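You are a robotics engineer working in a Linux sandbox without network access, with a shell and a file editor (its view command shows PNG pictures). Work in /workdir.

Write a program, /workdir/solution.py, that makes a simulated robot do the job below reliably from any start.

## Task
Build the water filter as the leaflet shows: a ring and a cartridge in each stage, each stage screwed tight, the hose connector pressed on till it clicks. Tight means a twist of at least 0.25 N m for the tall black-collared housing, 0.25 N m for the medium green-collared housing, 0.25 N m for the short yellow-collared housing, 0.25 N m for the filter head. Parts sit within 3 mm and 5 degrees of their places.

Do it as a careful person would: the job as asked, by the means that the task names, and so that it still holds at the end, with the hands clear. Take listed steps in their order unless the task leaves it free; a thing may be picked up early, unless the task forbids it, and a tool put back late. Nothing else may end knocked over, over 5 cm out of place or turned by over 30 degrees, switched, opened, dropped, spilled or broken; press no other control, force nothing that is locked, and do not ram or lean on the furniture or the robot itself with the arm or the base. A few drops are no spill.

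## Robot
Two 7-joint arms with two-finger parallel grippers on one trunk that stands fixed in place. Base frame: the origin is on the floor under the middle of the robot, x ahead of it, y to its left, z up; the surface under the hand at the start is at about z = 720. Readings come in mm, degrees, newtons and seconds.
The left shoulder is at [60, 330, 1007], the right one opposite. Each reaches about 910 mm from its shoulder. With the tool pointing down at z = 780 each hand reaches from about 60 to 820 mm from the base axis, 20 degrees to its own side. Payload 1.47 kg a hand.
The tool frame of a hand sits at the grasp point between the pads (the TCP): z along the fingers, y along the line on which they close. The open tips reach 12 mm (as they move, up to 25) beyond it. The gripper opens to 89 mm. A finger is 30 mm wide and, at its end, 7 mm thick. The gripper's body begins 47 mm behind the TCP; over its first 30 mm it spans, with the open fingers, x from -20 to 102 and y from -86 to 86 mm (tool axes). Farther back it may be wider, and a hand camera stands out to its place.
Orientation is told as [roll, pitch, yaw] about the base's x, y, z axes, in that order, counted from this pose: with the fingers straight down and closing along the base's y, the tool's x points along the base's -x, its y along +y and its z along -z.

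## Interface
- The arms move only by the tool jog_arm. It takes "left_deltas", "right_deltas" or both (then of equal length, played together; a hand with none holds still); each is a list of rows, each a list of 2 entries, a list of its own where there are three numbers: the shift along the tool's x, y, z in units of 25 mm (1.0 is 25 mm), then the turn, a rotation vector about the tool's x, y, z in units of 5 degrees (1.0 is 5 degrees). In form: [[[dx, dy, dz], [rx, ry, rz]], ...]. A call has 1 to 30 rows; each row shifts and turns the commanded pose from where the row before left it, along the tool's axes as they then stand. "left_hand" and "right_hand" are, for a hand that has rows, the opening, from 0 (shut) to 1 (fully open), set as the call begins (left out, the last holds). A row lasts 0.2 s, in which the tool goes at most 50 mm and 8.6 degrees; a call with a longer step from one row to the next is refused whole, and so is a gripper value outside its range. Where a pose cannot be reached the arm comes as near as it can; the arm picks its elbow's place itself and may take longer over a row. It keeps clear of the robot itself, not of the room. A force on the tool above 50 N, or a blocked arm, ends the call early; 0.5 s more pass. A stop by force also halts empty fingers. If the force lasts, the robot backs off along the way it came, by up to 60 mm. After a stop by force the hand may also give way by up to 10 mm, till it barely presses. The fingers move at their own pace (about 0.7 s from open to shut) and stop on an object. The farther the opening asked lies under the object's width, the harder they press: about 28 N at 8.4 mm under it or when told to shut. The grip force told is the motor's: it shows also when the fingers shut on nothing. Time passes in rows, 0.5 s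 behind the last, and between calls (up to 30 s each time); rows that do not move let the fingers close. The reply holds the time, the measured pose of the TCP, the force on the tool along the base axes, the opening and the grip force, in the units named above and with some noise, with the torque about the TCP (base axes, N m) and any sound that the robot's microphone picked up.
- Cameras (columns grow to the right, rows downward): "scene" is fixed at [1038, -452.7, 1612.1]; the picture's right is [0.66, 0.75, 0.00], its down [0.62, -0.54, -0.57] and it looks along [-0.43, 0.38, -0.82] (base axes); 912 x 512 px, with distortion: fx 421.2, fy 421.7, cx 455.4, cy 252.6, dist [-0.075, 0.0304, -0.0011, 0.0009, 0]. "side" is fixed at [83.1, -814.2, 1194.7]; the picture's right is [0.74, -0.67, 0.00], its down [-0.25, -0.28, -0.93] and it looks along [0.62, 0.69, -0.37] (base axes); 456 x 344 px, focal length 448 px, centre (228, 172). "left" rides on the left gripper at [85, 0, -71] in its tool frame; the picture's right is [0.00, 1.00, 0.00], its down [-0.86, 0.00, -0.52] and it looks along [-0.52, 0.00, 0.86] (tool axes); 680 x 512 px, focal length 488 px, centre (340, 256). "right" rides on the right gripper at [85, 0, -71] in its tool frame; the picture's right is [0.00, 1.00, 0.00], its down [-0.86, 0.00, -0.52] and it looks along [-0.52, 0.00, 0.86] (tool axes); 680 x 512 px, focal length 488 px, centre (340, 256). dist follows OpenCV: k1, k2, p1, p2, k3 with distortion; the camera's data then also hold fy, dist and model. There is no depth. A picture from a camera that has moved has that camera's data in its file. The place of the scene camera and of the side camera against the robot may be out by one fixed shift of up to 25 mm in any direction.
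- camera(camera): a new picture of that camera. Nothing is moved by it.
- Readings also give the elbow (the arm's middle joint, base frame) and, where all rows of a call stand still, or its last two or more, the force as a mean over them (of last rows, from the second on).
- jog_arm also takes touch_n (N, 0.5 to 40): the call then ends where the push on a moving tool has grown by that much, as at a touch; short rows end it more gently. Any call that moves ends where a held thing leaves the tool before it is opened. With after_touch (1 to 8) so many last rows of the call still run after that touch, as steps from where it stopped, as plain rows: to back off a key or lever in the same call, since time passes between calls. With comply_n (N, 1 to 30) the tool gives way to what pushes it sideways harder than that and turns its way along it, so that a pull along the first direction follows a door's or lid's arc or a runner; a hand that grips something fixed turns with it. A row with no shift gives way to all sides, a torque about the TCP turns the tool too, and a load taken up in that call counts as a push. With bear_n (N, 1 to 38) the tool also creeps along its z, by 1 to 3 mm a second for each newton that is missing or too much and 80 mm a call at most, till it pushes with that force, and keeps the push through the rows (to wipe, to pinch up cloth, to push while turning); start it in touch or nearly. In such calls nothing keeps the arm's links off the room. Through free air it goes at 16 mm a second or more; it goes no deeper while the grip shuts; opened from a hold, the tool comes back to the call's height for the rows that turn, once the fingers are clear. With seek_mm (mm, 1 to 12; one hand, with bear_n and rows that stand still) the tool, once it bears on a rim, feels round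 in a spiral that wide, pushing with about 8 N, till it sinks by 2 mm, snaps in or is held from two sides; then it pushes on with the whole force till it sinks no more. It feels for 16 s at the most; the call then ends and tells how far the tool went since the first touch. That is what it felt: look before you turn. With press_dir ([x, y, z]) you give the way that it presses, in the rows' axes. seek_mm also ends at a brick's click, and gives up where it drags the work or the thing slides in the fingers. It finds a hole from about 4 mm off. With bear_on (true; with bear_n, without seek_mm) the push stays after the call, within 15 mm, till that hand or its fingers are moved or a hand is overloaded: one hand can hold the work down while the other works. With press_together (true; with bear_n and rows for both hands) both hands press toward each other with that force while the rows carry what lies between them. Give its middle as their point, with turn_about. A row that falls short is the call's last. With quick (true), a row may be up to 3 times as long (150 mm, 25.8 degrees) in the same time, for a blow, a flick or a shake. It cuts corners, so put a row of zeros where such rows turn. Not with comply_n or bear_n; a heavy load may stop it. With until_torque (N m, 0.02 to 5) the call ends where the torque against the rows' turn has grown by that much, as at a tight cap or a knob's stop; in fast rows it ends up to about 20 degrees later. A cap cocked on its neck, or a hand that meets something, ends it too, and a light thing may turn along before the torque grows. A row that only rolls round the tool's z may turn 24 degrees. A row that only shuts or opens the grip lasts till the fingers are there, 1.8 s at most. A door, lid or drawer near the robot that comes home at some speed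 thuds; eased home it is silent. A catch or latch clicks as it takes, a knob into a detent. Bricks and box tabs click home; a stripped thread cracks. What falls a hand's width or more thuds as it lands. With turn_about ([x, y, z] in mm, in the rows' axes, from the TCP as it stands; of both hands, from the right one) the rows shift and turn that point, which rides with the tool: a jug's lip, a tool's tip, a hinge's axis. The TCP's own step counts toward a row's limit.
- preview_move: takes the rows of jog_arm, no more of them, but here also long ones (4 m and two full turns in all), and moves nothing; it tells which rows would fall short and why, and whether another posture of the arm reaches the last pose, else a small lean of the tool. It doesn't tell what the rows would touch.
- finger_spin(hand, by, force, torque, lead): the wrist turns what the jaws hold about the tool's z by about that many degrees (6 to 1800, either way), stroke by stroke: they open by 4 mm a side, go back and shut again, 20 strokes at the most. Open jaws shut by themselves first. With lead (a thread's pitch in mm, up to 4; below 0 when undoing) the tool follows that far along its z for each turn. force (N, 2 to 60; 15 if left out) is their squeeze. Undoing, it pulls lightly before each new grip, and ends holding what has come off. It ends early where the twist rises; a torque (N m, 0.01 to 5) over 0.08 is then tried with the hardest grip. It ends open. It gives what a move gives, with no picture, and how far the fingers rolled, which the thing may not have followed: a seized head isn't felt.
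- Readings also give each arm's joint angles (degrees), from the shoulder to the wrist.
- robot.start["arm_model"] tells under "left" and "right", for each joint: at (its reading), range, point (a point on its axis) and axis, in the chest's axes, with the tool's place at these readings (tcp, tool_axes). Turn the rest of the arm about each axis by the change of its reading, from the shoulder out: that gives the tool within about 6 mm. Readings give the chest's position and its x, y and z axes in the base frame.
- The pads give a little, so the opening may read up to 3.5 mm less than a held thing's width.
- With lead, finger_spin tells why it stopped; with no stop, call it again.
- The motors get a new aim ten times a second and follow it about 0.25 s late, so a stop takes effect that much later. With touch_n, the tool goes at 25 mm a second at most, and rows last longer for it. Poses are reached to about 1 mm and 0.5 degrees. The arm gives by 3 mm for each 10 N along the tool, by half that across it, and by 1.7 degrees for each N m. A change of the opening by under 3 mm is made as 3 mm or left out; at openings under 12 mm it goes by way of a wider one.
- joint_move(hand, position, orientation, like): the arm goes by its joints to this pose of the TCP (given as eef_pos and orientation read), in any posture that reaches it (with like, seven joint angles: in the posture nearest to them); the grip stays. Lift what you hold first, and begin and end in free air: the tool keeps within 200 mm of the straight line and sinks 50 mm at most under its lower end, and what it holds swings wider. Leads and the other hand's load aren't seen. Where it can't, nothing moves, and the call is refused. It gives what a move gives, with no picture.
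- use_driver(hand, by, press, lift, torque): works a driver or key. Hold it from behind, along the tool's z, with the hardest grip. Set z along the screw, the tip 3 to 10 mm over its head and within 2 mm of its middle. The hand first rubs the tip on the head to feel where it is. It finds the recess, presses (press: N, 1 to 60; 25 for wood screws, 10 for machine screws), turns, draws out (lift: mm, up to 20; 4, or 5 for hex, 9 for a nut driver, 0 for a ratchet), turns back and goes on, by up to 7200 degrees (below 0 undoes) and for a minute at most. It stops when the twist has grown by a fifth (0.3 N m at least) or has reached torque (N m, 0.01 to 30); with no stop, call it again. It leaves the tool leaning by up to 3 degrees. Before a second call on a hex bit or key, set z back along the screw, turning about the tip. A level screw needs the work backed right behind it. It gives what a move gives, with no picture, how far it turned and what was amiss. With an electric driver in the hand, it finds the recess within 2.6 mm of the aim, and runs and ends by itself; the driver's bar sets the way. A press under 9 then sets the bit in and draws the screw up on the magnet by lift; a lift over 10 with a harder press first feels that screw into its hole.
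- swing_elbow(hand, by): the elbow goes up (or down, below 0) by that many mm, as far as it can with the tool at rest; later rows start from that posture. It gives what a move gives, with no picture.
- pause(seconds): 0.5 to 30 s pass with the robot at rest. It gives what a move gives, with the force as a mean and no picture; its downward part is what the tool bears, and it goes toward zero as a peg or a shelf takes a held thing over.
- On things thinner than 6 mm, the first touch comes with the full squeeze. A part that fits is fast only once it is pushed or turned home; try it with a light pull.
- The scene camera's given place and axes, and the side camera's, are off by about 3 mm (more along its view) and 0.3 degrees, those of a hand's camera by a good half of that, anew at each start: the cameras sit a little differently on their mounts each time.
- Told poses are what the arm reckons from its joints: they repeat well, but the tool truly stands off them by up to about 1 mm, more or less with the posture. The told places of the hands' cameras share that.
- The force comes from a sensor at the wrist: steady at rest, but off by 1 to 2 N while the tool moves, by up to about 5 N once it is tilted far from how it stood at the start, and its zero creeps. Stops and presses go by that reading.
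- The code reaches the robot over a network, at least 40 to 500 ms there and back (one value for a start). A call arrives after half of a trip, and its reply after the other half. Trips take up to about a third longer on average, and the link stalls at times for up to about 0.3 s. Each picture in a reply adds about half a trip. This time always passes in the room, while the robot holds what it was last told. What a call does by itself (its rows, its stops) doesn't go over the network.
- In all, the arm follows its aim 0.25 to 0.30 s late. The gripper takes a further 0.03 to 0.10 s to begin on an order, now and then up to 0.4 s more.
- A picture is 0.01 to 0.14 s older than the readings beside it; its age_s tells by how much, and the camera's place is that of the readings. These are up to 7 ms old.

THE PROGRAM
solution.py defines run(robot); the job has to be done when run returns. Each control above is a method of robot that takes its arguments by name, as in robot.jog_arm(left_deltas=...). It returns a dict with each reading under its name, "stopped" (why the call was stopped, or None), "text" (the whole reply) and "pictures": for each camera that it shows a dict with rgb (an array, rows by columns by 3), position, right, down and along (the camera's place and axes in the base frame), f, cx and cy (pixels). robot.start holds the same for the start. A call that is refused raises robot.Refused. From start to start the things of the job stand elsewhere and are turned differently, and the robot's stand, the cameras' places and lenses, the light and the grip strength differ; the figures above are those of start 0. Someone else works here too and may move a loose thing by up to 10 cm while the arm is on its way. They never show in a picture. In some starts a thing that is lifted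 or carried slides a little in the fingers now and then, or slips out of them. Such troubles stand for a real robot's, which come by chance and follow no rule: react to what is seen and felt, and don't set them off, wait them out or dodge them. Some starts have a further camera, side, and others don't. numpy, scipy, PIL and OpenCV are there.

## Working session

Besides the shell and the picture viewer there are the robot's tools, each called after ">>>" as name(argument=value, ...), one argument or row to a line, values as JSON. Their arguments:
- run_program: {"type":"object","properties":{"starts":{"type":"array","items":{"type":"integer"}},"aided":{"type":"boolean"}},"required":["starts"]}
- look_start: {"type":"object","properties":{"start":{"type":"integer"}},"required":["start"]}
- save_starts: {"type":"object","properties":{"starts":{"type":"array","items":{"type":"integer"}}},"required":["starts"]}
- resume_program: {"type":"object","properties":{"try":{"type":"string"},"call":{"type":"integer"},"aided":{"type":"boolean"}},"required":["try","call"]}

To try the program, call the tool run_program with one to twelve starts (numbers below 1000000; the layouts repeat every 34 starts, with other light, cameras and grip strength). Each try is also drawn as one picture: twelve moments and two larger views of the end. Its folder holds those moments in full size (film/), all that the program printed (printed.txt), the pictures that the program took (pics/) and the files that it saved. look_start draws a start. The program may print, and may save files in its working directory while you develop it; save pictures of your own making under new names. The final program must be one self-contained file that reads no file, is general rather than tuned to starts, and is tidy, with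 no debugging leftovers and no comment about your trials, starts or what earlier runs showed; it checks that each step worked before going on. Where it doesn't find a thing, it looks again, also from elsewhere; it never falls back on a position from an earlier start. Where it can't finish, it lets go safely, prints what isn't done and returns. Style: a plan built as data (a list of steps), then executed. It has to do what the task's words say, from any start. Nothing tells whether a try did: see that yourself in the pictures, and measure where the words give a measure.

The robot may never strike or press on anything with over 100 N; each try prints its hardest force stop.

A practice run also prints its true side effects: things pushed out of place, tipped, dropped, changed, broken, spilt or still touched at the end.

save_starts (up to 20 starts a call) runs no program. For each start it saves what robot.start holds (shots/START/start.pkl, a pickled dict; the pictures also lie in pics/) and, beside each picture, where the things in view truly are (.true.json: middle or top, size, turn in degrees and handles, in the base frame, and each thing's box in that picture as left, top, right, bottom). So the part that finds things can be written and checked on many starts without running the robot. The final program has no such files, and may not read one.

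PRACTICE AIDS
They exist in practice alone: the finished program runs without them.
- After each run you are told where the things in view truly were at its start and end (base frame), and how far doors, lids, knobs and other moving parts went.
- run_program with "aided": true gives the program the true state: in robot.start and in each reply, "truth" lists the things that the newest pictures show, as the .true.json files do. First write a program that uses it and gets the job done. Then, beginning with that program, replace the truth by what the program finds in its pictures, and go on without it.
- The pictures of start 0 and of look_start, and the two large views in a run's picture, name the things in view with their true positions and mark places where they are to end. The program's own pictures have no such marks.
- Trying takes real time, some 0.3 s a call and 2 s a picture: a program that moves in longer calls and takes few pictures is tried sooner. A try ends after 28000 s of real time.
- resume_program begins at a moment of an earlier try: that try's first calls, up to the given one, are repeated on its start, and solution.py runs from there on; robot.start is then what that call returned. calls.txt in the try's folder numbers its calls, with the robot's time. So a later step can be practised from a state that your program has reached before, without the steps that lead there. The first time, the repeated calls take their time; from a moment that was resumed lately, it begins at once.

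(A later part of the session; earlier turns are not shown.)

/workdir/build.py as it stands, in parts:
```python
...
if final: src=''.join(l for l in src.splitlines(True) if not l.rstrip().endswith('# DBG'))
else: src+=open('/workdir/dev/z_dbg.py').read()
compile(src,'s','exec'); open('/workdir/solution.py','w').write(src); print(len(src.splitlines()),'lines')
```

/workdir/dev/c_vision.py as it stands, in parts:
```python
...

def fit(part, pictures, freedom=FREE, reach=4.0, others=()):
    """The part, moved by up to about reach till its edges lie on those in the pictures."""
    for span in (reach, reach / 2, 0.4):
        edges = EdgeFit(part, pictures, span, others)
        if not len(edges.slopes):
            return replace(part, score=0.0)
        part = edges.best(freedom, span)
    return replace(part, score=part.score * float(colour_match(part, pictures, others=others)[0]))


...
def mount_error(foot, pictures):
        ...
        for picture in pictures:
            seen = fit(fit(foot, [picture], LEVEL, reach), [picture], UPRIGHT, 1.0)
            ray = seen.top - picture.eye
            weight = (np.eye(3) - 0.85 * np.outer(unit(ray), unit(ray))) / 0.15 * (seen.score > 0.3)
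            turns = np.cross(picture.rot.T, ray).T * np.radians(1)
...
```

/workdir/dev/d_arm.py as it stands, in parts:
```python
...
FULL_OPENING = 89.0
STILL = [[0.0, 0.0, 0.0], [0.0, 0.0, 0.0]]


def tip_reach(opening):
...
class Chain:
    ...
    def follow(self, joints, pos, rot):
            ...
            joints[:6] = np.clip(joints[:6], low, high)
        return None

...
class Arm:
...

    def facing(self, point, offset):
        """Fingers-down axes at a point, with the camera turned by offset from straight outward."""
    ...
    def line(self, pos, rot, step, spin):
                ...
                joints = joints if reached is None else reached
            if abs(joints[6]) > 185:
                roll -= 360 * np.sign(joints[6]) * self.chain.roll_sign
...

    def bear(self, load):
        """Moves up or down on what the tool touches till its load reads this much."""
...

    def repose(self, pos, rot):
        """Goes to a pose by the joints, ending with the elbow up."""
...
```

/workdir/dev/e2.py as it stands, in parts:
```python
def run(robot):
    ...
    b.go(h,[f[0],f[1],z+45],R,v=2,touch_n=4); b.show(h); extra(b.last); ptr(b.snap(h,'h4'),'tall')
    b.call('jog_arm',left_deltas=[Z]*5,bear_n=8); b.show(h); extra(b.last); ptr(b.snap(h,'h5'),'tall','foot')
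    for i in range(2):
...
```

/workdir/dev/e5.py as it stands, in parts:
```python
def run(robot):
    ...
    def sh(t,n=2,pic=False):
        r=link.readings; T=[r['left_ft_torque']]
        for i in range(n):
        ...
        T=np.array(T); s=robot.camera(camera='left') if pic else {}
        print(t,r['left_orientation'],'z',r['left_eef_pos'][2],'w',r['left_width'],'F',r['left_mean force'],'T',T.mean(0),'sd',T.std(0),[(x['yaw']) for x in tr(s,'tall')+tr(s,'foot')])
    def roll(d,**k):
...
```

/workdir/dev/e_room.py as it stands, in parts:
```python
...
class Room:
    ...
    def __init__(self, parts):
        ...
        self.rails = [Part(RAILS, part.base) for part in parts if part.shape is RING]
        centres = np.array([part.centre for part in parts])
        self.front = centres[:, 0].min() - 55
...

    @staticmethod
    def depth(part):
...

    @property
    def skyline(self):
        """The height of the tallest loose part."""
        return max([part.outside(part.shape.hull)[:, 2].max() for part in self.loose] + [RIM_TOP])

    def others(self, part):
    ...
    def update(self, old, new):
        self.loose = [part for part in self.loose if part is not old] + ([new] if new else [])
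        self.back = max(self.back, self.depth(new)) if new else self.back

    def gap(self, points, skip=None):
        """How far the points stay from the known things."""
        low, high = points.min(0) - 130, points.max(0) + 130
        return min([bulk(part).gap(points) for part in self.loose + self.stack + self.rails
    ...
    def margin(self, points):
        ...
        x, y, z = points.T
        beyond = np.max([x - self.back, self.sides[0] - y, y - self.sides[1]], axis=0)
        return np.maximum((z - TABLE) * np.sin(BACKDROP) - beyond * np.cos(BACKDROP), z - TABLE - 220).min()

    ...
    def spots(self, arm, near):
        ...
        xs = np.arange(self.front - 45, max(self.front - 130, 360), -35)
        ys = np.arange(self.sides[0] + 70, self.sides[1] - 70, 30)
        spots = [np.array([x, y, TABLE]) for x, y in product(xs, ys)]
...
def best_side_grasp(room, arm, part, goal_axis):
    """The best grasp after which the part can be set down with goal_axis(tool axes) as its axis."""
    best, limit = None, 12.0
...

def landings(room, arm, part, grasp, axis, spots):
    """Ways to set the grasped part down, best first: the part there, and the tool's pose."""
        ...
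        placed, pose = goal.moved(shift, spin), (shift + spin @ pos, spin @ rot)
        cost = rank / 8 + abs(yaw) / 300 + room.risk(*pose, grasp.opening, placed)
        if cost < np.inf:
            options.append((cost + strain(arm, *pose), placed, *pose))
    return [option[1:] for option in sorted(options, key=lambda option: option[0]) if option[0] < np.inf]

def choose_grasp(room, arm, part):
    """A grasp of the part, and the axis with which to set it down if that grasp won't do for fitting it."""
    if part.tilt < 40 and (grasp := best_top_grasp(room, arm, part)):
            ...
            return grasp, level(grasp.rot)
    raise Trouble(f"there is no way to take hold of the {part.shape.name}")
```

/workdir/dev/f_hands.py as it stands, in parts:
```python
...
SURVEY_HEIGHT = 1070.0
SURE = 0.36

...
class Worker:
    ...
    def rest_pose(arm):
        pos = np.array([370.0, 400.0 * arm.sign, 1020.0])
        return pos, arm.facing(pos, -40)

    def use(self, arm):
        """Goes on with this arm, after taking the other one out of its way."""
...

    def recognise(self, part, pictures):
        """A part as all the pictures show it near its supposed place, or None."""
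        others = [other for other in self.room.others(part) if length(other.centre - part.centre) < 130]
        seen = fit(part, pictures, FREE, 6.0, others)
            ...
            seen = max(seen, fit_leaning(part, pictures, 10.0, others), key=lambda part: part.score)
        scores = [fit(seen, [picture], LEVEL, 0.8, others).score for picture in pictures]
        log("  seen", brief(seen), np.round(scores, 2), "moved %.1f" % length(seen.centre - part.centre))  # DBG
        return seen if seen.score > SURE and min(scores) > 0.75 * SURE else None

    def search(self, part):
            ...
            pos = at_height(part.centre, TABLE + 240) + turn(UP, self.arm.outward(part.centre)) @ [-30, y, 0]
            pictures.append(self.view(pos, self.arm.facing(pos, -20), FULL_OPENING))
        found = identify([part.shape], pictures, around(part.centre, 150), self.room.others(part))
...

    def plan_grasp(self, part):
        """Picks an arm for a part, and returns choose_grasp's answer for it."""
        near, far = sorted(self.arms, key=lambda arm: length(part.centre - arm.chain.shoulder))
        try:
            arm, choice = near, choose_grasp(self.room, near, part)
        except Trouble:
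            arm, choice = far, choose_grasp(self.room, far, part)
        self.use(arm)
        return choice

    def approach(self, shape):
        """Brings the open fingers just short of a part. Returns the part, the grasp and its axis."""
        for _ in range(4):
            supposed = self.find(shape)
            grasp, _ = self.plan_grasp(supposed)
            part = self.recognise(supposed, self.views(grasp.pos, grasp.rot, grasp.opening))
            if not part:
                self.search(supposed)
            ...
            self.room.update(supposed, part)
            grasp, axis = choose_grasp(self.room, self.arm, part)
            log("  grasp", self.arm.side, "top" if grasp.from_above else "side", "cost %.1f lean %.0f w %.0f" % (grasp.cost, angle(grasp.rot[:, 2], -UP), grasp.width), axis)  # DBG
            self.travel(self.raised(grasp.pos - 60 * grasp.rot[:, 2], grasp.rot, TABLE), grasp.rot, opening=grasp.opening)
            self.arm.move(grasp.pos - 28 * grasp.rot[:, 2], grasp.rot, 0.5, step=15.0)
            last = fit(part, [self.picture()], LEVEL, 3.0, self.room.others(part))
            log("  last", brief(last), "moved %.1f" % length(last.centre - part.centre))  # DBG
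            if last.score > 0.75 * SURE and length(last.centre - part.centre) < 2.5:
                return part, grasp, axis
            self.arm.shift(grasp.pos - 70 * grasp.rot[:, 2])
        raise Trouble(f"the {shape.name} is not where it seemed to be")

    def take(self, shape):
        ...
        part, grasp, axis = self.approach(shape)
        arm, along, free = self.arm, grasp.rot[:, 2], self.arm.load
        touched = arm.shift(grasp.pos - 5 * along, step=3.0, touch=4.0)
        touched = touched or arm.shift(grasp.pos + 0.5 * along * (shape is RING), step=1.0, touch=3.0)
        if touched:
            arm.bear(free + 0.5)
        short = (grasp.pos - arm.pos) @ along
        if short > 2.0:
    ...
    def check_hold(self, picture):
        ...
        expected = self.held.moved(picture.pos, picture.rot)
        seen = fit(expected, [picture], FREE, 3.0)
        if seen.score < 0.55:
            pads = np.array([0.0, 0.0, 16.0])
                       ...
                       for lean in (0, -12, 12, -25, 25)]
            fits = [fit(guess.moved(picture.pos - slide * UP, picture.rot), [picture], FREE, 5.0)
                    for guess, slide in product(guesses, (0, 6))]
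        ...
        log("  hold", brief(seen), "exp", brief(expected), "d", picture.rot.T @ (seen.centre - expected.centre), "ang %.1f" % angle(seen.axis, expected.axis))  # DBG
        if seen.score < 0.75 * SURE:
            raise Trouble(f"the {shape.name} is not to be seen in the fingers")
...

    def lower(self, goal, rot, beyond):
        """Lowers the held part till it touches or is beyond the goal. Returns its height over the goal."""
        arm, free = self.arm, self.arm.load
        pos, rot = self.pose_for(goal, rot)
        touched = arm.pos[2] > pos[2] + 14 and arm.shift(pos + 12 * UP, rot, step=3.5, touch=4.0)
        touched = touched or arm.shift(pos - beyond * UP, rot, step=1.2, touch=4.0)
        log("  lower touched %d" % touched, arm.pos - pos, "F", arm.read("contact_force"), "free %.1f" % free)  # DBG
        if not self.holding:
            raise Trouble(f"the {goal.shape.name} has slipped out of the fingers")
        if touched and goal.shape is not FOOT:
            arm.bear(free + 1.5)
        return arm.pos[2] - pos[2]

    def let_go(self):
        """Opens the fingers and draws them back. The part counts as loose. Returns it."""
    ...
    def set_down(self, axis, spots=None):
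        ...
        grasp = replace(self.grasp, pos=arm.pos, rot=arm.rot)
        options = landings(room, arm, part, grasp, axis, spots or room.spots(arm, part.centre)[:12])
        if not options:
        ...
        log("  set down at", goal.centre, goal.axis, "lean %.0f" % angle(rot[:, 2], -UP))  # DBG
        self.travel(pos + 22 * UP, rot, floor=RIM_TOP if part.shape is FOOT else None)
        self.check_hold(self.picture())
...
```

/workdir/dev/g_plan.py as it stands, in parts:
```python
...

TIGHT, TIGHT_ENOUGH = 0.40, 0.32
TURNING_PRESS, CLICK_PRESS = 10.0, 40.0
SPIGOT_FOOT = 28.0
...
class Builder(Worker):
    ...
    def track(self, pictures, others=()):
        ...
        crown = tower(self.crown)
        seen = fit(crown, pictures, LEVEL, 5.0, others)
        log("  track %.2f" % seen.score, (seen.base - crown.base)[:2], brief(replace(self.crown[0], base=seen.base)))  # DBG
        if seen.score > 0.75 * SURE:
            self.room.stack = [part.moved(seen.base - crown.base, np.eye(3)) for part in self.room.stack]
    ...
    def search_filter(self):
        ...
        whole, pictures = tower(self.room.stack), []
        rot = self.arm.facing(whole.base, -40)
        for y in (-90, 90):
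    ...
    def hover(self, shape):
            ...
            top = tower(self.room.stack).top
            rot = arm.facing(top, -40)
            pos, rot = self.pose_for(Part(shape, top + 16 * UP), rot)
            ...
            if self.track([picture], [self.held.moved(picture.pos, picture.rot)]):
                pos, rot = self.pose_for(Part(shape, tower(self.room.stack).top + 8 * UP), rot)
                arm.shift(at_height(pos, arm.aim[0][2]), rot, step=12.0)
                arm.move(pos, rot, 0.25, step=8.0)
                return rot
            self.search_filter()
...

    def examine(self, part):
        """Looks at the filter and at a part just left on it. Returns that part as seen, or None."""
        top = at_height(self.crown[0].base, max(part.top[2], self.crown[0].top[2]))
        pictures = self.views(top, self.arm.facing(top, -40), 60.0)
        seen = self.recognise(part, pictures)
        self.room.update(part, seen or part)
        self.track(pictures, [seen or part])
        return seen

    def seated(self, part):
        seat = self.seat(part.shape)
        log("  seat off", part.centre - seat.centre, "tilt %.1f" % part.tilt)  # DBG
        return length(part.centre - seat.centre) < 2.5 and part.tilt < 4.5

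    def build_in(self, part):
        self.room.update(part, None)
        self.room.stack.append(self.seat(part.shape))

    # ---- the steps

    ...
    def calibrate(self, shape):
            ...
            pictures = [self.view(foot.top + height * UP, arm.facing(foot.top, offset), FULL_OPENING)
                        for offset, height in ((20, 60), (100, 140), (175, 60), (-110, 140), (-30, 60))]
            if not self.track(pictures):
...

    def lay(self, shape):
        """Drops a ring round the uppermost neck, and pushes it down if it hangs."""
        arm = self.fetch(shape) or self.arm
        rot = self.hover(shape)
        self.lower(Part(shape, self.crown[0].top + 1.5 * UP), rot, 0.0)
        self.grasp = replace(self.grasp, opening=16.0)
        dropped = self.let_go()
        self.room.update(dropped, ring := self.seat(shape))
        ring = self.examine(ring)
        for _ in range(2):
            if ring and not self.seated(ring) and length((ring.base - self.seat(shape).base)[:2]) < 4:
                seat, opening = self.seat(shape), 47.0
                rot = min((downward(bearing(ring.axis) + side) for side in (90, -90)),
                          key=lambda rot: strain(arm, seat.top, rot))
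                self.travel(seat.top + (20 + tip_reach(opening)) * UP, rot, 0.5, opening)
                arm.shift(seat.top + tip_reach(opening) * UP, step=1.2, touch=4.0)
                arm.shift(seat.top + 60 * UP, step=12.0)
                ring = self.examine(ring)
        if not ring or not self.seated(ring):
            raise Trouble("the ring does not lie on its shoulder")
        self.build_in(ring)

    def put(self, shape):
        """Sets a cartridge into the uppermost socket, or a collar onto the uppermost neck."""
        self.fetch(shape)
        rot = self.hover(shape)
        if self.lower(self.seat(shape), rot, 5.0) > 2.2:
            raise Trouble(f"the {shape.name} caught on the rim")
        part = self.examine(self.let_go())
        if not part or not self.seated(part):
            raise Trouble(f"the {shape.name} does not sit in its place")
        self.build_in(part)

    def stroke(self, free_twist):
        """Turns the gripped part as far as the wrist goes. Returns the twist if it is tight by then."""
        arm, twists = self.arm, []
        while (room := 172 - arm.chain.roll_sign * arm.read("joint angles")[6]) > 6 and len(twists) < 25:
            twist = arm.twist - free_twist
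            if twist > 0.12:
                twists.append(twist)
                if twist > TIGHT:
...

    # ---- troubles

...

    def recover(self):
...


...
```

View /workdir/tmp/m.png

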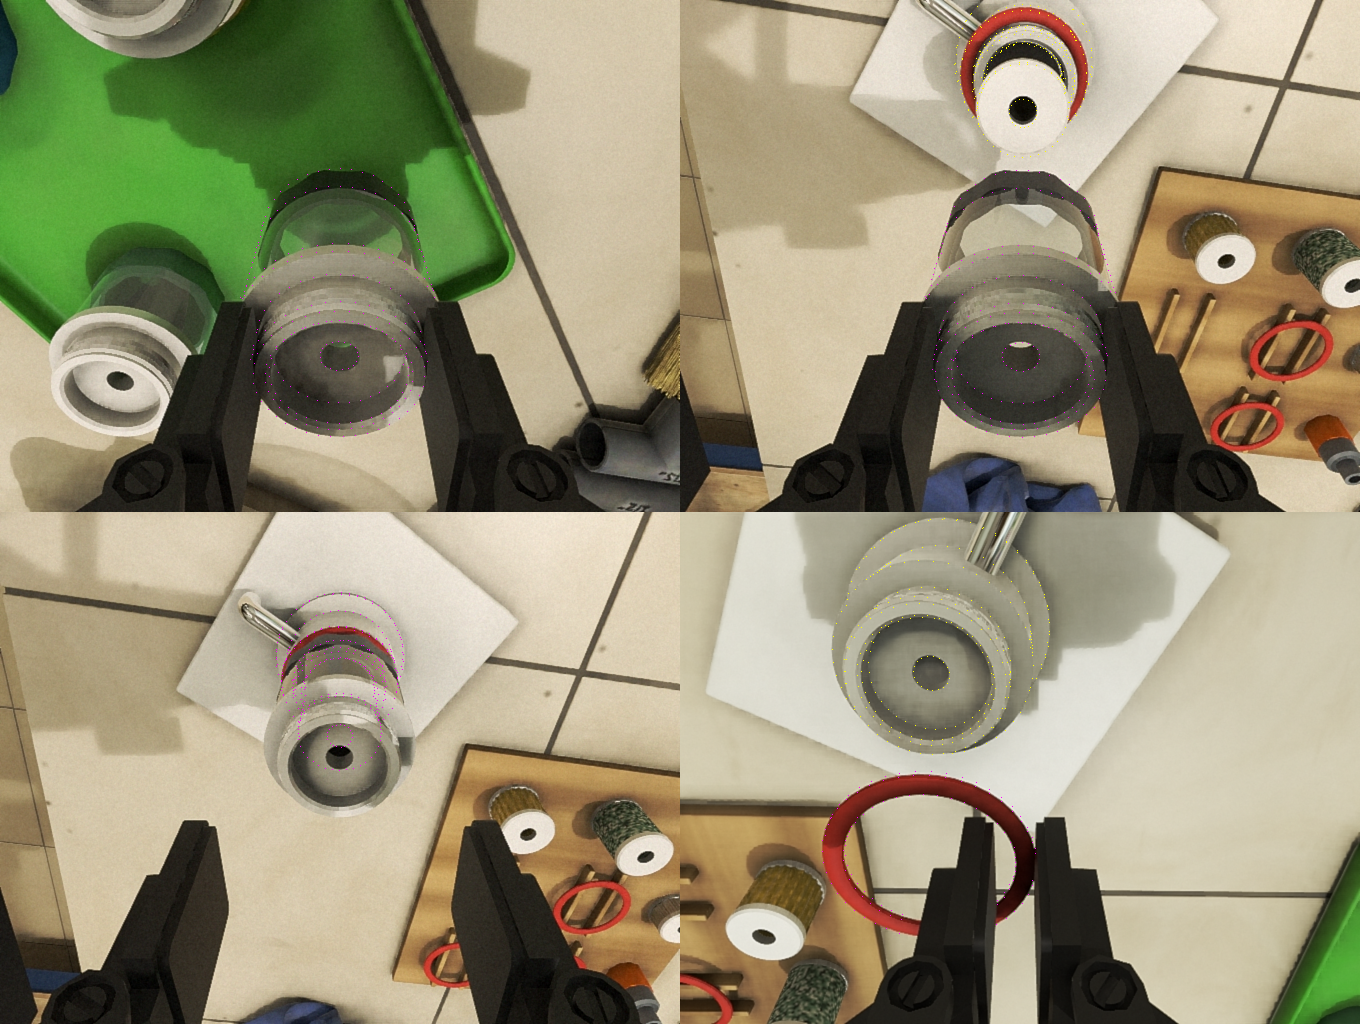

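```bash
cd /workdir
python3 - <<'E'
def sub(f,a,b,n=1):
    s=open(f).read(); assert s.count(a)>=1,(f,a); open(f,'w').write(s.replace(a,b) if n==0 else s.replace(a,b,n))
sub('dev/c_vision.py','''def fit(part, pictures, freedom=FREE, reach=4.0, others=()):
    """The part, moved by up to about reach till its edges lie on those in the pictures."""
    for span in (reach, reach / 2, 0.4):
        edges = EdgeFit(part, pictures, span, others)
        if not len(edges.slopes):
            return replace(part, score=0.0)
        part = edges.best(freedom, span)
    return''','''def align(part, pictures, freedom=FREE, reach=4.0, others=()):
    """The part, moved by up to about reach till its edges lie on those in the pictures."""
    for span in (reach, reach / 2, 0.4):
        edges = EdgeFit(part, pictures, span, others)
        if not len(edges.slopes):
            return replace(part, score=0.0)
        part = edges.best(freedom, span)
    return part


def fit(part, pictures, freedom=FREE, reach=4.0, others=()):
    """The aligned part, scored by its colours as well."""
    part = align(part, pictures, freedom, reach, others)
    return''')
sub('dev/c_vision.py','''seen = fit(fit(foot, [picture], LEVEL, reach), [picture], UPRIGHT, 1.0)''','''seen = align(align(foot, [picture], LEVEL, reach), [picture], UPRIGHT, 1.0)''')
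sub('dev/c_vision.py','(seen.score > 0.3)','(seen.score > 0.35)')
s=open('dev/d_arm.py').read()
a=s.index('    def bear(self'); b=s.index('    def repose(self')
s=s[:a]+'''    def bear(self, force):
        """Pushes into what the tool touches, or gives way to it, till the force on it reads so."""
        for _ in range(6):
            if length(self.force - force) > 2.0:
                self.shift(self.aim[0] + np.clip((self.force - force) * GIVE, -8, 8), step=3.0)

    def wrist_room(self, way):
        """How far the hand can roll clockwise (way 1) or back (way -1)."""
        return 168 - way * self.chain.roll_sign * self.read("joint angles")[6]

    def roll(self, degrees, step, pitch=0.0, press=0.0, **options):
        """Rolls the hand clockwise along a thread, while it is commanded deeper by press."""
        count = int(np.ceil(abs(degrees) / step))
        rows = [[[0.0, 0.0, pitch * degrees / 360 / count / 25], [0.0, 0.0, degrees / count / 5]]] * count
        into, out = ([[0.0, 0.0, way * press / 25], [0.0, 0.0, 0.0]] for way in (1, -1))
        return self.jog([into] + rows + [out] if press else rows + [STILL] * 2, **options)["stopped"]

'''+s[b:]
s=s.replace('''    @property
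    def load(self):
        """The upward force on the tool."""
        return float(self.read("contact_force")[2])
''','''    @property
    def force(self):
        return self.read("contact_force")
''')
s=s.replace('''STILL = [[0.0, 0.0, 0.0], [0.0, 0.0, 0.0]]
''','''STILL = [[0.0, 0.0, 0.0], [0.0, 0.0, 0.0]]
GIVE = np.array([0.18, 0.18, 0.42])
''')
s=s.replace("if abs(joints[6]) > 185:","if abs(joints[6]) > 178:")
s=s.replace('''    def facing(self, point, offset):''','''    def facing(self, point, offset=-60.0):''')
open('dev/d_arm.py','w').write(s)
sub('dev/e_room.py','''        cost = rank / 8 + abs(yaw) / 300 + room.risk(*pose, grasp.opening, placed)
''','''        astray = angle(placed.axis, at_height(arm.chain.shoulder - spot, 0)) if placed.tilt > 45 else 0
        cost = rank / 8 + abs(yaw) / 300 + astray / 30 + room.risk(*pose, grasp.opening, placed)
''')
f='dev/f_hands.py'
sub(f,'SURE = 0.36','SURE, ALIGNED = 0.36, 0.42')
sub(f,'return pos, arm.facing(pos, -40)','return pos, arm.facing(pos)')
sub(f,'''            self.travel(*self.rest_pose(self.arm))
            self.arm = arm
''','''            self.park()
            self.arm = arm
''')
sub(f,'''    def use(self, arm):''','''    def park(self):
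        """Takes the arm to its side, and brings its elbow back up if that has wandered."""
        arm, pose = self.arm, self.rest_pose(self.arm)
        self.travel(*pose, 8.0)
        log("  park", arm.read("joint angles") - arm.chain.posture(*pose))  # DBG
        if np.abs(arm.read("joint angles") - arm.chain.posture(*pose)).max() > 20:
            arm.repose(*pose)

    def use(self, arm):''')
sub(f,'''        scores = [fit(seen, [picture], LEVEL, 0.8, others).score for picture in pictures]''','''        scores = [align(seen, [picture], LEVEL, 0.8, others).score for picture in pictures]''')
sub(f,'min(scores) > 0.75 * SURE','min(scores) > ALIGNED')
sub(f,'self.arm.facing(pos, -20)','self.arm.facing(pos, -35)')
s=open(f).read()
a=s.index('    def plan_grasp'); b=s.index('            if not part:')
s=s[:a]+'''    def plan_grasp(self, part):
        """Goes on with an arm that can take the part and returns its grasp; else with the nearer one."""
        arms = sorted(self.arms, key=lambda arm: length(part.centre - arm.chain.shoulder))
        for arm in arms:
            if choice := choose_grasp(self.room, arm, part):
                self.use(arm)
                return choice[0]
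        return self.use(arms[0])

    def approach(self, shape):
        """Brings the open fingers just short of a part. Returns the part, the grasp and its axis."""
        for _ in range(4):
            supposed = self.find(shape)
            grasp = self.plan_grasp(supposed)
            part = grasp and self.recognise(supposed, self.views(grasp.pos, grasp.rot, grasp.opening))
'''+s[b:]
s=s.replace('''            grasp, axis = choose_grasp(self.room, self.arm, part)
''','''            if not (choice := choose_grasp(self.room, self.arm, part)):
                continue
            grasp, axis = choice
''')
s=s.replace('last = fit(part,','last = align(part,').replace('last.score > 0.75 * SURE','last.score > ALIGNED')
s=s.replace('''raise Trouble(f"the {shape.name} is not where it seemed to be")''','''raise Trouble(f"the fingers can't be brought to the {shape.name}")''')
s=s.replace('self.arm, grasp.rot[:, 2], self.arm.load','self.arm, grasp.rot[:, 2], self.arm.force')
s=s.replace('''        arm, along, free = self.arm, grasp.rot[:, 2], self.arm.force
''','''        arm, along = self.arm, grasp.rot[:, 2]
''').replace('''        if touched:
            arm.bear(free + 0.5)
''','')
s=s.replace('seen = fit(expected, [picture], FREE, 3.0)\n        if seen.score < 0.55:','seen = align(expected, [picture], FREE, 3.0)\n        if seen.score < 0.62:').replace('fits = [fit(guess.moved','fits = [align(guess.moved').replace('if seen.score < 0.75 * SURE:','if seen.score < ALIGNED:')
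a=s.index('    def lower('); b=s.index('    def let_go')
s=s[:a]+'''    def lower(self, goal, rot, beyond):
        """Lowers the held part till it touches or is beyond the goal. Returns its height over the goal."""
        arm = self.arm
        pos, rot = self.pose_for(goal, rot)
        if not arm.shift(pos + 12 * UP, rot, step=4.0, touch=4.0):
            arm.reach(pos + 12 * UP, rot, 0.3)
            arm.shift(pos - beyond * UP, rot, step=1.5, touch=5.0)
        log("  lower", arm.pos - pos, "F", arm.force)  # DBG
        if not self.holding:
            raise Trouble(f"the {goal.shape.name} has slipped out of the fingers")
        return arm.pos[2] - pos[2]

'''+s[b:]
s=s.replace('''        pos, rot = self.pose_for(goal, rot)
        arm.move(pos + 16 * UP, rot)
        if self.lower''','''        if self.lower''')
s=s.replace('pos + 22 * UP, rot, floor','pos + 26 * UP, rot, floor')
open(f,'w').write(s)
sub('dev/e_room.py','''    raise Trouble(f"there is no way to take hold of the {part.shape.name}")''','''    return None''')
sub('dev/e_room.py','''if that grasp won't do for fitting it."""''','''if that grasp won't do for fitting it; or None."""''')

f='dev/g_plan.py'
s=open(f).read()
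s=s.replace('''TIGHT, TIGHT_ENOUGH = 0.40, 0.32
TURNING_PRESS, CLICK_PRESS = 10.0, 40.0''','''TIGHT, TIGHT_ENOUGH = 0.5, 0.38
CLICK_PRESS = 40.0''')
s=s.replace('seen = fit(crown, pictures, LEVEL, 5.0, others)','seen = align(crown, pictures, LEVEL, 5.0, others)').replace('seen.score > 0.75 * SURE','seen.score > ALIGNED')
s=s.replace('facing(whole.base, -40)','facing(whole.base)').replace('facing(top, -40)','facing(top)')
s=s.replace('''                arm.shift(at_height(pos, arm.aim[0][2]), rot, step=12.0)
                arm.move(pos, rot, 0.25, step=8.0)
''','''                arm.move(at_height(pos, arm.aim[0][2]), rot, 1.5, step=12.0)
''').replace('pos, rot = self.pose_for(Part(shape, tower(self.room.stack).top + 8 * UP), rot)','pos, rot = self.pose_for(self.seat(shape), rot)')
s=s.replace('((20, 60), (100, 140), (175, 60), (-110, 140), (-30, 60))','((-40, 60), (-110, 140), (175, 60), (105, 140), (35, 60))')
a=s.index('    def examine('); b=s.index('    # ---- the steps')
s=s[:a]+'''    def examine(self, part):
        """Looks at a part just left on the filter. Builds it in if it is seated, else returns it as seen."""
        top = at_height(self.crown[0].base, max(part.top[2], self.crown[0].top[2]))
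        pictures = self.views(top, self.arm.facing(top), 60.0)
        seen = self.recognise(self.seat(part.shape), pictures, part) or self.recognise(part, pictures)
        self.track(pictures, [seen or part])
        seat = self.seat(part.shape)
        log("  seat off", seen and seen.centre - seat.centre)  # DBG
        if seen and length((seen.centre - seat.centre) * [1, 1, 0.8]) < 2.6 and seen.tilt < 4.5:
            self.room.update(part, None)
            self.room.stack.append(seat)
            self.track(pictures)
            return None
        self.room.update(part, seen or part)
        return seen or part

'''+s[b:]
a=s.index('    def lay('); b=s.index('    # ---- troubles')
s=s[:a]+'''    def lay(self, shape):
        """Drops a ring round the uppermost neck, and pushes it down if it hangs there."""
        self.fetch(shape)
        arm, rot = self.arm, self.hover(shape)
        self.lower(Part(shape, self.crown[0].top + 1.5 * UP), rot, 0.0)
        self.grasp = replace(self.grasp, opening=16.0)
        astray = self.examine(self.let_go())
        for _ in range(2):
            if astray and length((astray.base - self.crown[0].base)[:2]) < 4.5:
                opening = 47.0
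                pos = self.seat(shape).top + tip_reach(opening) * UP
                rot = min((downward(bearing(astray.axis) + side) for side in (90, -90)),
                          key=lambda rot: strain(arm, pos, rot))
                self.travel(pos + 22 * UP, rot, 0.5, opening)
                arm.shift(pos, step=1.5, touch=5.0)
                arm.shift(pos + 60 * UP, step=12.0)
                astray = self.examine(astray)
        if astray:
            raise Trouble("the ring does not lie on its shoulder")

    def put(self, shape):
        """Sets a cartridge into the uppermost socket, or a collar onto the uppermost neck."""
        self.fetch(shape)
        rot = self.hover(shape)
        if self.lower(self.seat(shape), rot, 5.0) > 3.0:
            raise Trouble(f"the {shape.name} caught on the rim")
        if self.examine(self.let_go()):
            raise Trouble(f"the {shape.name} does not sit in its place")

    def tighten(self, press):
        """Turns the gripped part slowly while pressing the filter down. Returns the twist that it takes."""
        arm, twists = self.arm, [0.0]
        free_force, free_twist = arm.force, arm.twist
        arm.grip(0.0)
        while arm.wrist_room(1) > 30 and twists[-1] < 0.12:
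            arm.bear(free_force + press * UP)
            stopped = arm.roll(min(arm.wrist_room(1) - 25, 84), 3.0, PITCH, until_torque=0.12)
            arm.bear(free_force + press * UP)
            log("    slow J7 %.1f z %.1f twist %.2f" % (arm.read("joint angles")[6], arm.pos[2], arm.twist - free_twist), arm.force, bool(stopped))  # DBG
            for count in range(16 if stopped else 0):
                arm.roll(np.clip((TIGHT - twists[-1]) * 6, 1.0, 2.5), 1.0)
                twists.append(arm.twist - free_twist)
                if min(twists[-2:]) > TIGHT - 0.08 or twists[-1] > TIGHT + 0.1 or count > 2 and twists[-1] < 0.12:
                    break
        log("    twists", " ".join("%.2f" % t for t in twists), arm.force, "z %.1f" % arm.pos[2])  # DBG
        arm.bear(free_force)
        return max(map(min, twists, twists[1:] + twists[-1:]))

    def look_down_on(self, part):
        """The uppermost part as it is seen from above."""
        top = part.top
        pictures = self.views(top, self.arm.facing(top), 60.0)
        seen = self.recognise(part, pictures)
        if not seen or seen.tilt > 5:
            self.search_filter()
            raise Trouble(f"the {part.shape.name} is not where it was")
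        return seen

    def screw(self, shape):
        """Screws the uppermost part down, stroke by stroke, and checks that it went all the way."""
        arm, (height, width) = self.arm, shape.hold
        part, travel = self.room.stack[-1], THREAD_END - THREAD_START
        seen = self.look_down_on(part)
        down = np.clip(part.base[2] - seen.base[2] - 2, 0, travel)
        pos = at_height(seen.top, part.base[2] - down + height + tip_reach(width))
        lowest = part.base[2] - travel + height + tip_reach(width) - 3
        self.travel(pos + 35 * UP, arm.facing(pos), 0.5, width + 9)
        if arm.shift(pos + UP, step=4.0, touch=4.0):
            raise Trouble(f"the fingers met the {shape.name} too early")
        quick, twist = (0 if down > 1 else 3), 0.0
        for _ in range(7):
            arm.roll(8 - arm.wrist_room(-1), 23.0)
            arm.reach(pos, downward(bearing(-arm.rot[:, 0])), 0.4)
            if quick:
                arm.grip(0.0)
                stopped = arm.roll(min(arm.wrist_room(1), 330), 11.8, PITCH, 5.0, until_torque=0.2)
                quick = 0 if stopped else quick - 1
                log("    quick J7 %.1f z %.1f w %.1f twist %.2f" % (arm.read("joint angles")[6], arm.pos[2], arm.opening, arm.twist), arm.force, bool(stopped))  # DBG
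            else:
                arm.shift(at_height(pos, lowest), step=1.5, touch=4.0)
                twist = self.tighten(12.0 if shape is HEAD else 20.0)
            if abs(arm.opening - width) > 4:
                raise Trouble(f"the fingers lost the {shape.name}")
            pos = at_height(pos, arm.pos[2] + 0.5)
            arm.grip(width + 9)
            arm.shift(pos)
            if twist > TIGHT_ENOUGH:
                break
        arm.shift(pos + 45 * UP, step=12.0)
        home = replace(part, base=part.base - travel * UP)
        seen = self.look_down_on(home)
        log("  screwed twist %.2f" % twist, seen.base - home.base, yaws())  # DBG
        if twist < TIGHT_ENOUGH or seen.base[2] - home.base[2] > 3.0:
            raise Trouble(f"the {shape.name} is not screwed down tight")
        self.room.stack[-1] = home

    def press(self, shape):
        """Presses the connector onto the spigot till it clicks."""
        self.fetch(shape)
        arm, rot = self.arm, self.hover(shape)
        free = arm.force
        log("  first touch", self.lower(self.seat(shape), rot, 5.0))  # DBG
        for _ in range(22):
            reply = arm.jog([[[0.0, 0.0, 1 / 25], [0.0, 0.0, 0.0]]] * 2 + [STILL] * 2)
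            log("    press", arm.pos - self.pose_for(self.seat(shape), rot)[0], arm.force, extras(reply))  # DBG
            if arm.force[2] - free[2] > CLICK_PRESS:
                break
        arm.bear(free)
        if self.examine(self.let_go()):
            raise Trouble(f"the {shape.name} does not sit in its place")

'''+s[b:]
a=s.index('    def recover('); b=s.index('def stage(')
s=s[:a]+'''    def recover(self, keep):
        """Frees the hand after a trouble. With keep, a part held from above stays in it."""
        arm = self.arm
        arm.jog([STILL] * 3)
        if self.holding:
            arm.shift(arm.aim[0] + 25 * UP, step=8.0)
            if not (keep and self.grasp.from_above and self.held.shape is not FOOT):
                self.set_down(UP)
        elif self.held:
            lost, self.held = self.held.moved(arm.pos, arm.rot), None
            arm.shift(arm.aim[0] + 30 * UP, step=12.0)
            self.room.update(None, lost)
            self.search(lost)
        else:
            if arm.read("finger_force") > 5:
                arm.grip(arm.opening + 12)
            arm.shift(arm.aim[0] - 50 * arm.rot[:, 2], step=12.0)


'''+s[b:]
s=s.replace('    for _ in range(2):\n        try:','    for keep in (True, False, False):\n        try:').replace('builder.recover()','builder.recover(keep)').replace('builder.withdraw()','builder.park()')
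open(f,'w').write(s)
sub('dev/f_hands.py','''    def recognise(self, part, pictures):
        """A part as all the pictures show it near its supposed place, or None."""
        others = [other for other in self.room.others(part) if length(other.centre - part.centre) < 130]''','''    def recognise(self, part, pictures, known_as=None):
        """A part as all the pictures show it near its supposed place, or None."""
        others = [other for other in self.room.others(known_as or part)
                  if length(other.centre - part.centre) < 130]''')
sub('dev/g_plan.py','''        seen = self.recognise(part, pictures)
        if not seen or seen.tilt > 5:''','''        seen = self.recognise(part, pictures, self.room.stack[-1])
        if not seen or seen.tilt > 5:''')
sub('dev/g_plan.py','''        seen = self.look_down_on(part)
''','''        seen = self.look_down_on(part)
        log("  yaws", yaws())  # DBG
''')
open('dev/z_dbg.py','a').write('''def yaws():
    return [(t["name"][:4], t["yaw"]) for t in DBG["truth"] if NAMES.get(t["name"]) in (FOOT, TALL, MEDIUM, SHORT, HEAD) and length((t["centre"] - DBG["b"].room.stack[0].base)[:2]) < 10]
''')
E
grep -n "\.load" dev/[a-g]_*.py; python3 build.py; python3 -m pyflakes solution.py 2>&1 | head
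```

```text
1704 lines
python3.13: No module named pyflakes
```

```bash
cd /workdir; cat > tmp/mock.py <<'E'
"""kinematic stand-in: checks logic, row limits, reach, clearance. usage: mock.py S..."""
import sys,glob,json,pickle,time,io,contextlib,traceback,numpy as np
src=''.join(open(f).read() for f in sorted(glob.glob('/workdir/dev/[a-g]_*.py')))+open('/workdir/dev/z_dbg.py').read()
exec(compile(src,'SRC','exec'),globals())
def tpart(t):
    sh=NAMES[t['name']]; a=turn(UP,t['yaw'])@turn([1,0,0],t['tilt'])@UP; c=np.array(t['centre'],float)
    if t['tilt']==0: c[2]=t['foot_top_z'][0]+sh.height/2
    return Part(sh,c-a*sh.height/2,a,0.8)
class Mock:
    class Refused(Exception): pass
    def __init__(m,s):
        m.start=S=pickle.load(open(f'/workdir/shots/{s}/start.pkl','rb')); T={}
        for f in glob.glob(f'/workdir/shots/{s}/pics/*.true.json'):
            j=json.load(open(f)); j=j if isinstance(j,list) else j['things']
            for t in j:
                if t['name'] in NAMES: T[t['name'],tuple(t['centre'])]=t
        m.parts=[tpart(t) for t in T.values()]; m.r={k:v for k,v in S.items() if k!='pictures'}; m.r.update(stopped=None,text='')
        m.ch={h:Chain(S,h) for h in('left','right')}; m.pose={}; m.turned=0; m.calls=0; m.notes=[]; m.z0=None
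    def put(m,h,pos,rot,j):
        m.pose[h]=pos,rot; m.r[h+'_eef_pos']=pos.copy(); m.r[h+'_orientation']=Rotation.from_matrix(rot@FINGERS_DOWN).as_euler('xyz',degrees=True); m.r[h+'_joint angles']=j
    def joint_move(m,hand,position,orientation,like):
        m.put(hand,np.array(position),Rotation.from_euler('xyz',orientation,degrees=True).as_matrix()@FINGERS_DOWN,np.array(like)); m.r['time_s']+=4; return dict(m.r)
    def camera(m,camera):
        m.r['time_s']+=.5; return {'pictures':{camera:dict(m.start['pictures'][camera])}}
    def jog_arm(m,**k):
        h='left' if 'left_deltas' in k else 'right'; rows=np.array(k[h+'_deltas'],float); assert 1<=len(rows)<=30,len(rows)
        b=DBG['b']; m.r['stopped']=None; fr=sys._getframe(); names=[]
        while fr: names.append(fr.f_code.co_name); fr=fr.f_back
        scr='screw' in names
        if h+'_hand' in k:
            w=k[h+'_hand']*89
            if 'take' in names and 'approach' not in names and w<m.r[h+'_width']: w+=10
            if scr and w==0: w=b.room.stack[-1].shape.hold[1]; m.z0=m.pose[h][0][2]
            else: m.z0=None
            m.r[h+'_width']=w
        pos,rot=m.pose[h]; j=m.r[h+'_joint angles']
        if not scr: m.turned=0
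        for sh,tw in rows:
            assert length(sh)<=2.0001,sh; pure=length(tw[:2])<1e-6
            assert length(tw)*5<=(24 if pure else 8.6),tw
            pos,rot=pos+25*rot@sh,rot@turn(tw,5*length(tw)); m.r['time_s']+=.2
            if length(sh)+length(tw)>0:
                j2=m.ch[h].follow(j,pos,rot)
                if j2 is None or abs(j2[6])>178: m.notes.append('reach %s %s %s %s'%(h,pos.round(),j2 is not None and j2[6].round(),[n for n in names[3:8]]))
                if j2 is not None: j=j2
                if b.room and not scr and ('travel' in names or 'hover' in names and 'travel' not in names):
                    cl=np.vstack(hand_points(round(m.r[h+'_width'])))[::3]@rot.T+pos
                    if b.room.gap(cl)<1 or cl[:,2].min()<722: m.notes.append('near %.0f %s %s'%(b.room.gap(cl),pos.round(),names[3:8]))
            if scr and m.z0:
                m.turned+=tw[2]*5
                if 'until_torque' in k and m.turned>1080: m.r['stopped']='torque'; m.turned=1080; break
        m.r[h+'_ft_torque']=[0,0,max(m.turned-1080,0)*.1 if m.z0 else 0]
        f=0
        if scr and m.z0 and 'tighten' in names: f=(m.z0-pos[2])/.42
        if 'press' in names and 'fetch' not in names and b.held: f=max(b.seat(CONNECTOR).base[2]+3-b.held.moved(pos,rot).base[2],0)/.42
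        m.r[h+'_contact_force']=[0,0,f]
        m.put(h,pos,rot,j); m.r['time_s']+=.7; m.calls+=1
        return dict(m.r)
def align(part,*a,**k): return replace(part,score=0.8)
def fit(part,*a,**k): return replace(part,score=0.8)
def identify(shapes,*a): return [p for p in M.parts if p.shape in shapes]
def mount_error(*a): return np.zeros(6)
def end_log(): pass
for s in [int(a) for a in sys.argv[1:] if a!='v']:
    M=Mock(s); out=io.StringIO(); t0=time.time()
    with contextlib.redirect_stdout(out):
        try: run(M)
        except Exception: print(traceback.format_exc()[-900:])
    L=out.getvalue().splitlines()
    print(s,'t %.0f calls %d cpu %.0f'%(M.r['time_s'],M.calls,time.time()-t0),'side:',[l.split()[4:10:5] for l in L if 'grasp' in l and ' side ' in l].__len__(),'|',*[l[:150] for l in L if not l[:4].strip().isdigit()][:14],sep=' ')
    for n in M.notes[:3]: print('    ',len(M.notes),n)
    if 'v' in sys.argv: print('\n'.join(l[:170] for l in L if 'grasp' in l and ' side ' in l or 'set down' in l))
E
python3 tmp/mock.py 32 0 v
```

```text
32 t 1071 calls 405 cpu 5 side: 0 | The filter is built.
  30   68   set down at [404.   70.  752.5] [0. 0. 1.] lean 0
0 t 1188 calls 446 cpu 10 side: 3 | The filter is built.
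     37 reach right [ 395. -316.  825.] False ['jog', 'follow', 'travel', 'view', 'views']
     37 reach right [ 395. -316.  825.] False ['jog', 'follow', 'travel', 'view', 'views']
     37 reach right [ 402. -333.  818.] False ['jog', 'follow', 'travel', 'view', 'views']
  30   68   set down at [410.   36.  752.5] [0. 0. 1.] lean 0
 111  229   grasp left side cost 1.7 lean 30 w 55 [0. 0. 1.]
 119  241   set down at [460.  298.  753.5] [0. 0. 1.] lean 61
 528 1054   grasp right side cost 3.4 lean 10 w 27 [0.7 0.7 0. ]
 536 1067   set down at [ 460.  -362.   733.7] [-1.  -0.1  0. ] lean 10
 547 1091   grasp right side cost 7.9 lean 30 w 25 [0. 0. 1.]
 555 1103   set down at [ 425. -362.  743.] [0. 0. 1.] lean 60
```

```bash
cd /workdir; cat > tmp/ed.py <<'E'
def sub(f,a,b):
    f='/workdir/dev/'+f; s=open(f).read(); assert a in s,(f,a); open(f,'w').write(s.replace(a,b))
def between(f,a,b,new):
    f='/workdir/dev/'+f; s=open(f).read(); i=s.index(a); j=s.index(b,i) if b else len(s); open(f,'w').write(s[:i]+new+s[j:])
E
cat > tmp/e.py <<'E'
from ed import *
f='e_room.py'
between(f,'        centres = np.array([part.centre for part in parts])','    @staticmethod','''        centres = np.array([part.centre for part in parts if part.shape is not CONNECTOR])
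        self.front = min(part.centre[0] for part in parts) - 55
        self.sides = centres[:, 1].min() - 90, centres[:, 1].max() + 90
        self.back = max(self.depth(part) for part in parts)
        self.outposts = [part.centre[:2] for part in parts if part.shape is CONNECTOR]

''')
sub(f,'''        self.back = max(self.back, self.depth(new)) if new else self.back
''','''        if new:
            self.back = max(self.back, self.depth(new))
        if new and not self.sides[0] + 70 < new.centre[1] < self.sides[1] - 70:
            self.outposts.append(new.centre[:2])
''')
sub(f,'''        beyond = np.max([x - self.back, self.sides[0] - y, y - self.sides[1]], axis=0)
''','''        aside = np.min([np.maximum(self.sides[0] - y, y - self.sides[1])]
                       + [np.hypot(x - u, y - v) - 90 for u, v in self.outposts], axis=0)
        beyond = np.maximum(x - self.back, aside)
''')
sub(f,'ys = np.arange(self.sides[0] + 70, self.sides[1] - 70, 30)','ys = np.arange(self.sides[0] + 90, self.sides[1] - 70, 30)')
sub(f,'''def landings(room''','''def uprighting_cost(room, arm, part):
    """A cost for taking a lying part from its top's side, to stand it up."""
    y = unit(np.cross(UP, part.axis))
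    rot = turn(y, 30) @ downward(bearing(-part.axis))
    risk = room.risk(part.centre - 18 * rot[:, 2], rot, 2 * part.shape.radius + 12, part)
    return min(risk + strain(arm, part.centre - 110 * rot[:, 2], rot), 20)


def landings(room''')
between(f,'        astray = angle','    return [option[1:]','''        cost = rank / 12 + abs(yaw) / 300 + room.risk(*pose, grasp.opening, placed)
        if cost < np.inf:
            cost += strain(arm, *pose) + (uprighting_cost(room, arm, placed) if placed.tilt > 45 else 0)
            options.append((cost, placed, *pose))
''')
sub('f_hands.py','room.spots(arm, part.centre)[:12]','room.spots(arm, part.centre)[:24]')
E
python3 tmp/e.py; python3 - <<'E'
import sys; sys.path.insert(0,'/workdir/tmp')
from r import *
ax=heading(30); y=unit(np.cross(UP,ax)); rot=turn(y,30)@downward(bearing(-ax)); print(rot[:,2]@ax,rot[:,0]@ax)
E
(python3 tmp/mock.py $(seq 0 2 33) > tmp/o1.txt &  python3 tmp/mock.py $(seq 1 2 33) > tmp/o2.txt; wait); cat tmp/o1.txt tmp/o2.txt | cut -c1-330
```

```text
-0.5 0.8660254037844387
Still running in the background as job /tmp/bash_jobs.1000/eb1eecba0b3c (pid 2466).
```

```bash
cd /workdir; kill -- -$(cat /tmp/bash_jobs.1000/eb1eecba0b3c/pid); cat tmp/o1.txt tmp/o2.txt | cut -c1-300; export OMP_NUM_THREADS=1 OPENBLAS_NUM_THREADS=1; timeout 100 python3 -u tmp/mock.py 0 1 2 | cut -c1-300
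```

```text
0 t 1175 calls 444 cpu 9 side: 3 | The filter is built.
2 t 1512 calls 595 cpu 88 side: 16 | press connector: the connector could not be stood up press connector: the connector could not be stood up press connector: the connector could not be stood up Not done: press connector
4 t 1273 calls 483 cpu 18 side: 6 | The filter is built.
6 t 1091 calls 407 cpu 5 side: 0 | The filter is built.
8 t 1223 calls 449 cpu 8 side: 3 | The filter is built.
10 t 1559 calls 609 cpu 79 side: 18 | press connector: the connector could not be stood up press connector: the connector could not be stood up press connector: the connector could not be stood up Not done: press connector
12 t 1186 calls 446 cpu 11 side: 3 | The filter is built.
     20 reach right [ 425. -181.  776.] 181.0 ['jog', 'follow', 'shift', 'move', 'approach']
     20 reach right [ 430. -180.  767.] 184.0 ['jog', 'follow', 'shift', 'move', 'approach']
     20 reach right [ 431. -180.  764.] 184.0 ['jog', 'follow', 'shift', 'take', 'fetch']
14 t 1215 calls 457 cpu 13 side: 4 | The filter is built.
16 t 1082 calls 405 cpu 5 side: 0 | The filter is built.
18 t 1651 calls 647 cpu 69 side: 20 | press connector: the connector could not be stood up press connector: the connector could not be stood up press connector: the connector could not be stood up Not done: press connector
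20 t 1208 calls 457 cpu 13 side: 4 | The filter is built.
22 t 1499 calls 584 cpu 79 side: 15 | press connector: the connector could not be stood up press connector: the connector could not be stood up press connector: the connector could not be stood up Not done: press connector
24 t 1562 calls 609 cpu 79 side: 17 | press connector: the connector could not be stood up press connector: the connector could not be stood up press connector: the connector could not be stood up Not done: press connector
26 t 1550 calls 608 cpu 82 side: 17 | press connector: the connector could not be stood up press connector: the connector could not be stood up press connector: the connector could not be stood up Not done: press connector
28 t 1513 calls 595 cpu 80 side: 16 | press connector: the connector could not be stood up press connector: the connector could not be stood up press connector: the connector could not be stood up Not done: press connector
30 t 1617 calls 634 cpu 84 side: 19 | press connector: the connector could not be stood up press connector: the connector could not be stood up press connector: the connector could not be stood up Not done: press connector
32 t 1071 calls 405 cpu 5 side: 0 | The filter is built.
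1 t 1207 calls 446 cpu 9 side: 3 | The filter is built.
3 t 1478 calls 582 cpu 66 side: 15 | press connector: the connector could not be stood up press connector: the connector could not be stood up press connector: the connector could not be stood up Not done: press connector
5 t 1241 calls 459 cpu 13 side: 4 | The filter is built.
7 t 1550 calls 608 cpu 60 side: 17 | press connector: the connector could not be stood up press connector: the connector could not be stood up press connector: the connector could not be stood up Not done: press connector
9 t 1163 calls 432 cpu 11 side: 2 | The filter is built.
     97 reach right [ 493. -294.  795.] False ['jog', 'follow', 'travel', 'set_down', 'fetch']
     97 reach right [ 493. -290.  795.] False ['jog', 'follow', 'travel', 'set_down', 'fetch']
     97 reach right [ 492. -286.  795.] False ['jog', 'follow', 'travel', 'set_down', 'fetch']
11 t 1216 calls 458 cpu 13 side: 4 | The filter is built.
13 t 1587 calls 621 cpu 88 side: 18 | press connector: the connector could not be stood up press connector: the connector could not be stood up press connector: the connector could not be stood up Not done: press connector
15 t 1200 calls 447 cpu 11 side: 3 | The filter is built.
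17 t 1229 calls 458 cpu 15 side: 3 | The filter is built.
     126 reach left [410.  56. 921.] False ['jog', 'follow', 'travel', 'view', 'hover']
     126 reach left [405.  30. 921.] False ['jog', 'follow', 'travel', 'view', 'hover']
     126 reach left [405.  30. 921.] False ['jog', 'follow', 'travel', 'view', 'hover']
19 t 1533 calls 596 cpu 78 side: 16 | press connector: the connector could not be stood up press connector: the connector could not be stood up press connector: the connector could not be stood up Not done: press connector
     3 reach left [521. 202. 849.] 180.0 ['jog', 'follow', 'travel', 'set_down', 'fetch']
     3 reach left [505. 201. 849.] 181.0 ['jog', 'follow', 'travel', 'set_down', 'fetch']
     3 reach left [488. 199. 849.] 179.0 ['jog', 'follow', 'travel', 'set_down', 'fetch']
21 t 1234 calls 458 cpu 15 side: 4 | The filter is built.
23 t 1162 calls 433 cpu 11 side: 2 | The filter is built.
25 t 1587 calls 621 cpu 86 side: 18 | press connector: the connector could not be stood up press connector: the connector could not be stood up press connector: the connector could not be stood up Not done: press connector
27 t 1217 calls 458 cpu 15 side: 4 | The filter is built.
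     72 reach right [ 390. -226.  789.] False ['jog', 'follow', 'travel', 'view', 'views']
     72 reach right [ 382. -222.  790.] False ['jog', 'follow', 'travel', 'view', 'views']
     72 reach right [ 373. -218.  791.] False ['jog', 'follow', 'travel', 'view', 'views']
29 t 1263 calls 473 cpu 16 side: 5 | The filter is built.
     68 reach right [ 403. -174.  794.] False ['jog', 'follow', 'travel', 'view', 'views']
     68 reach right [ 403. -174.  794.] False ['jog', 'follow', 'travel', 'view', 'views']
     68 reach right [ 415. -189.  789.] False ['jog', 'follow', 'travel', 'view', 'views']
31 t 1615 calls 624 cpu 81 side: 18 | press connector: the connector could not be stood up press connector: the connector could not be stood up press connector: the connector could not be stood up Not done: press connector
33 t 1177 calls 444 cpu 12 side: 3 | The filter is built.
0 t 1175 calls 444 cpu 13 side: 3 | The filter is built.
1 t 1207 calls 446 cpu 13 side: 3 | The filter is built.bash: kill: (-2466) - No such process
```

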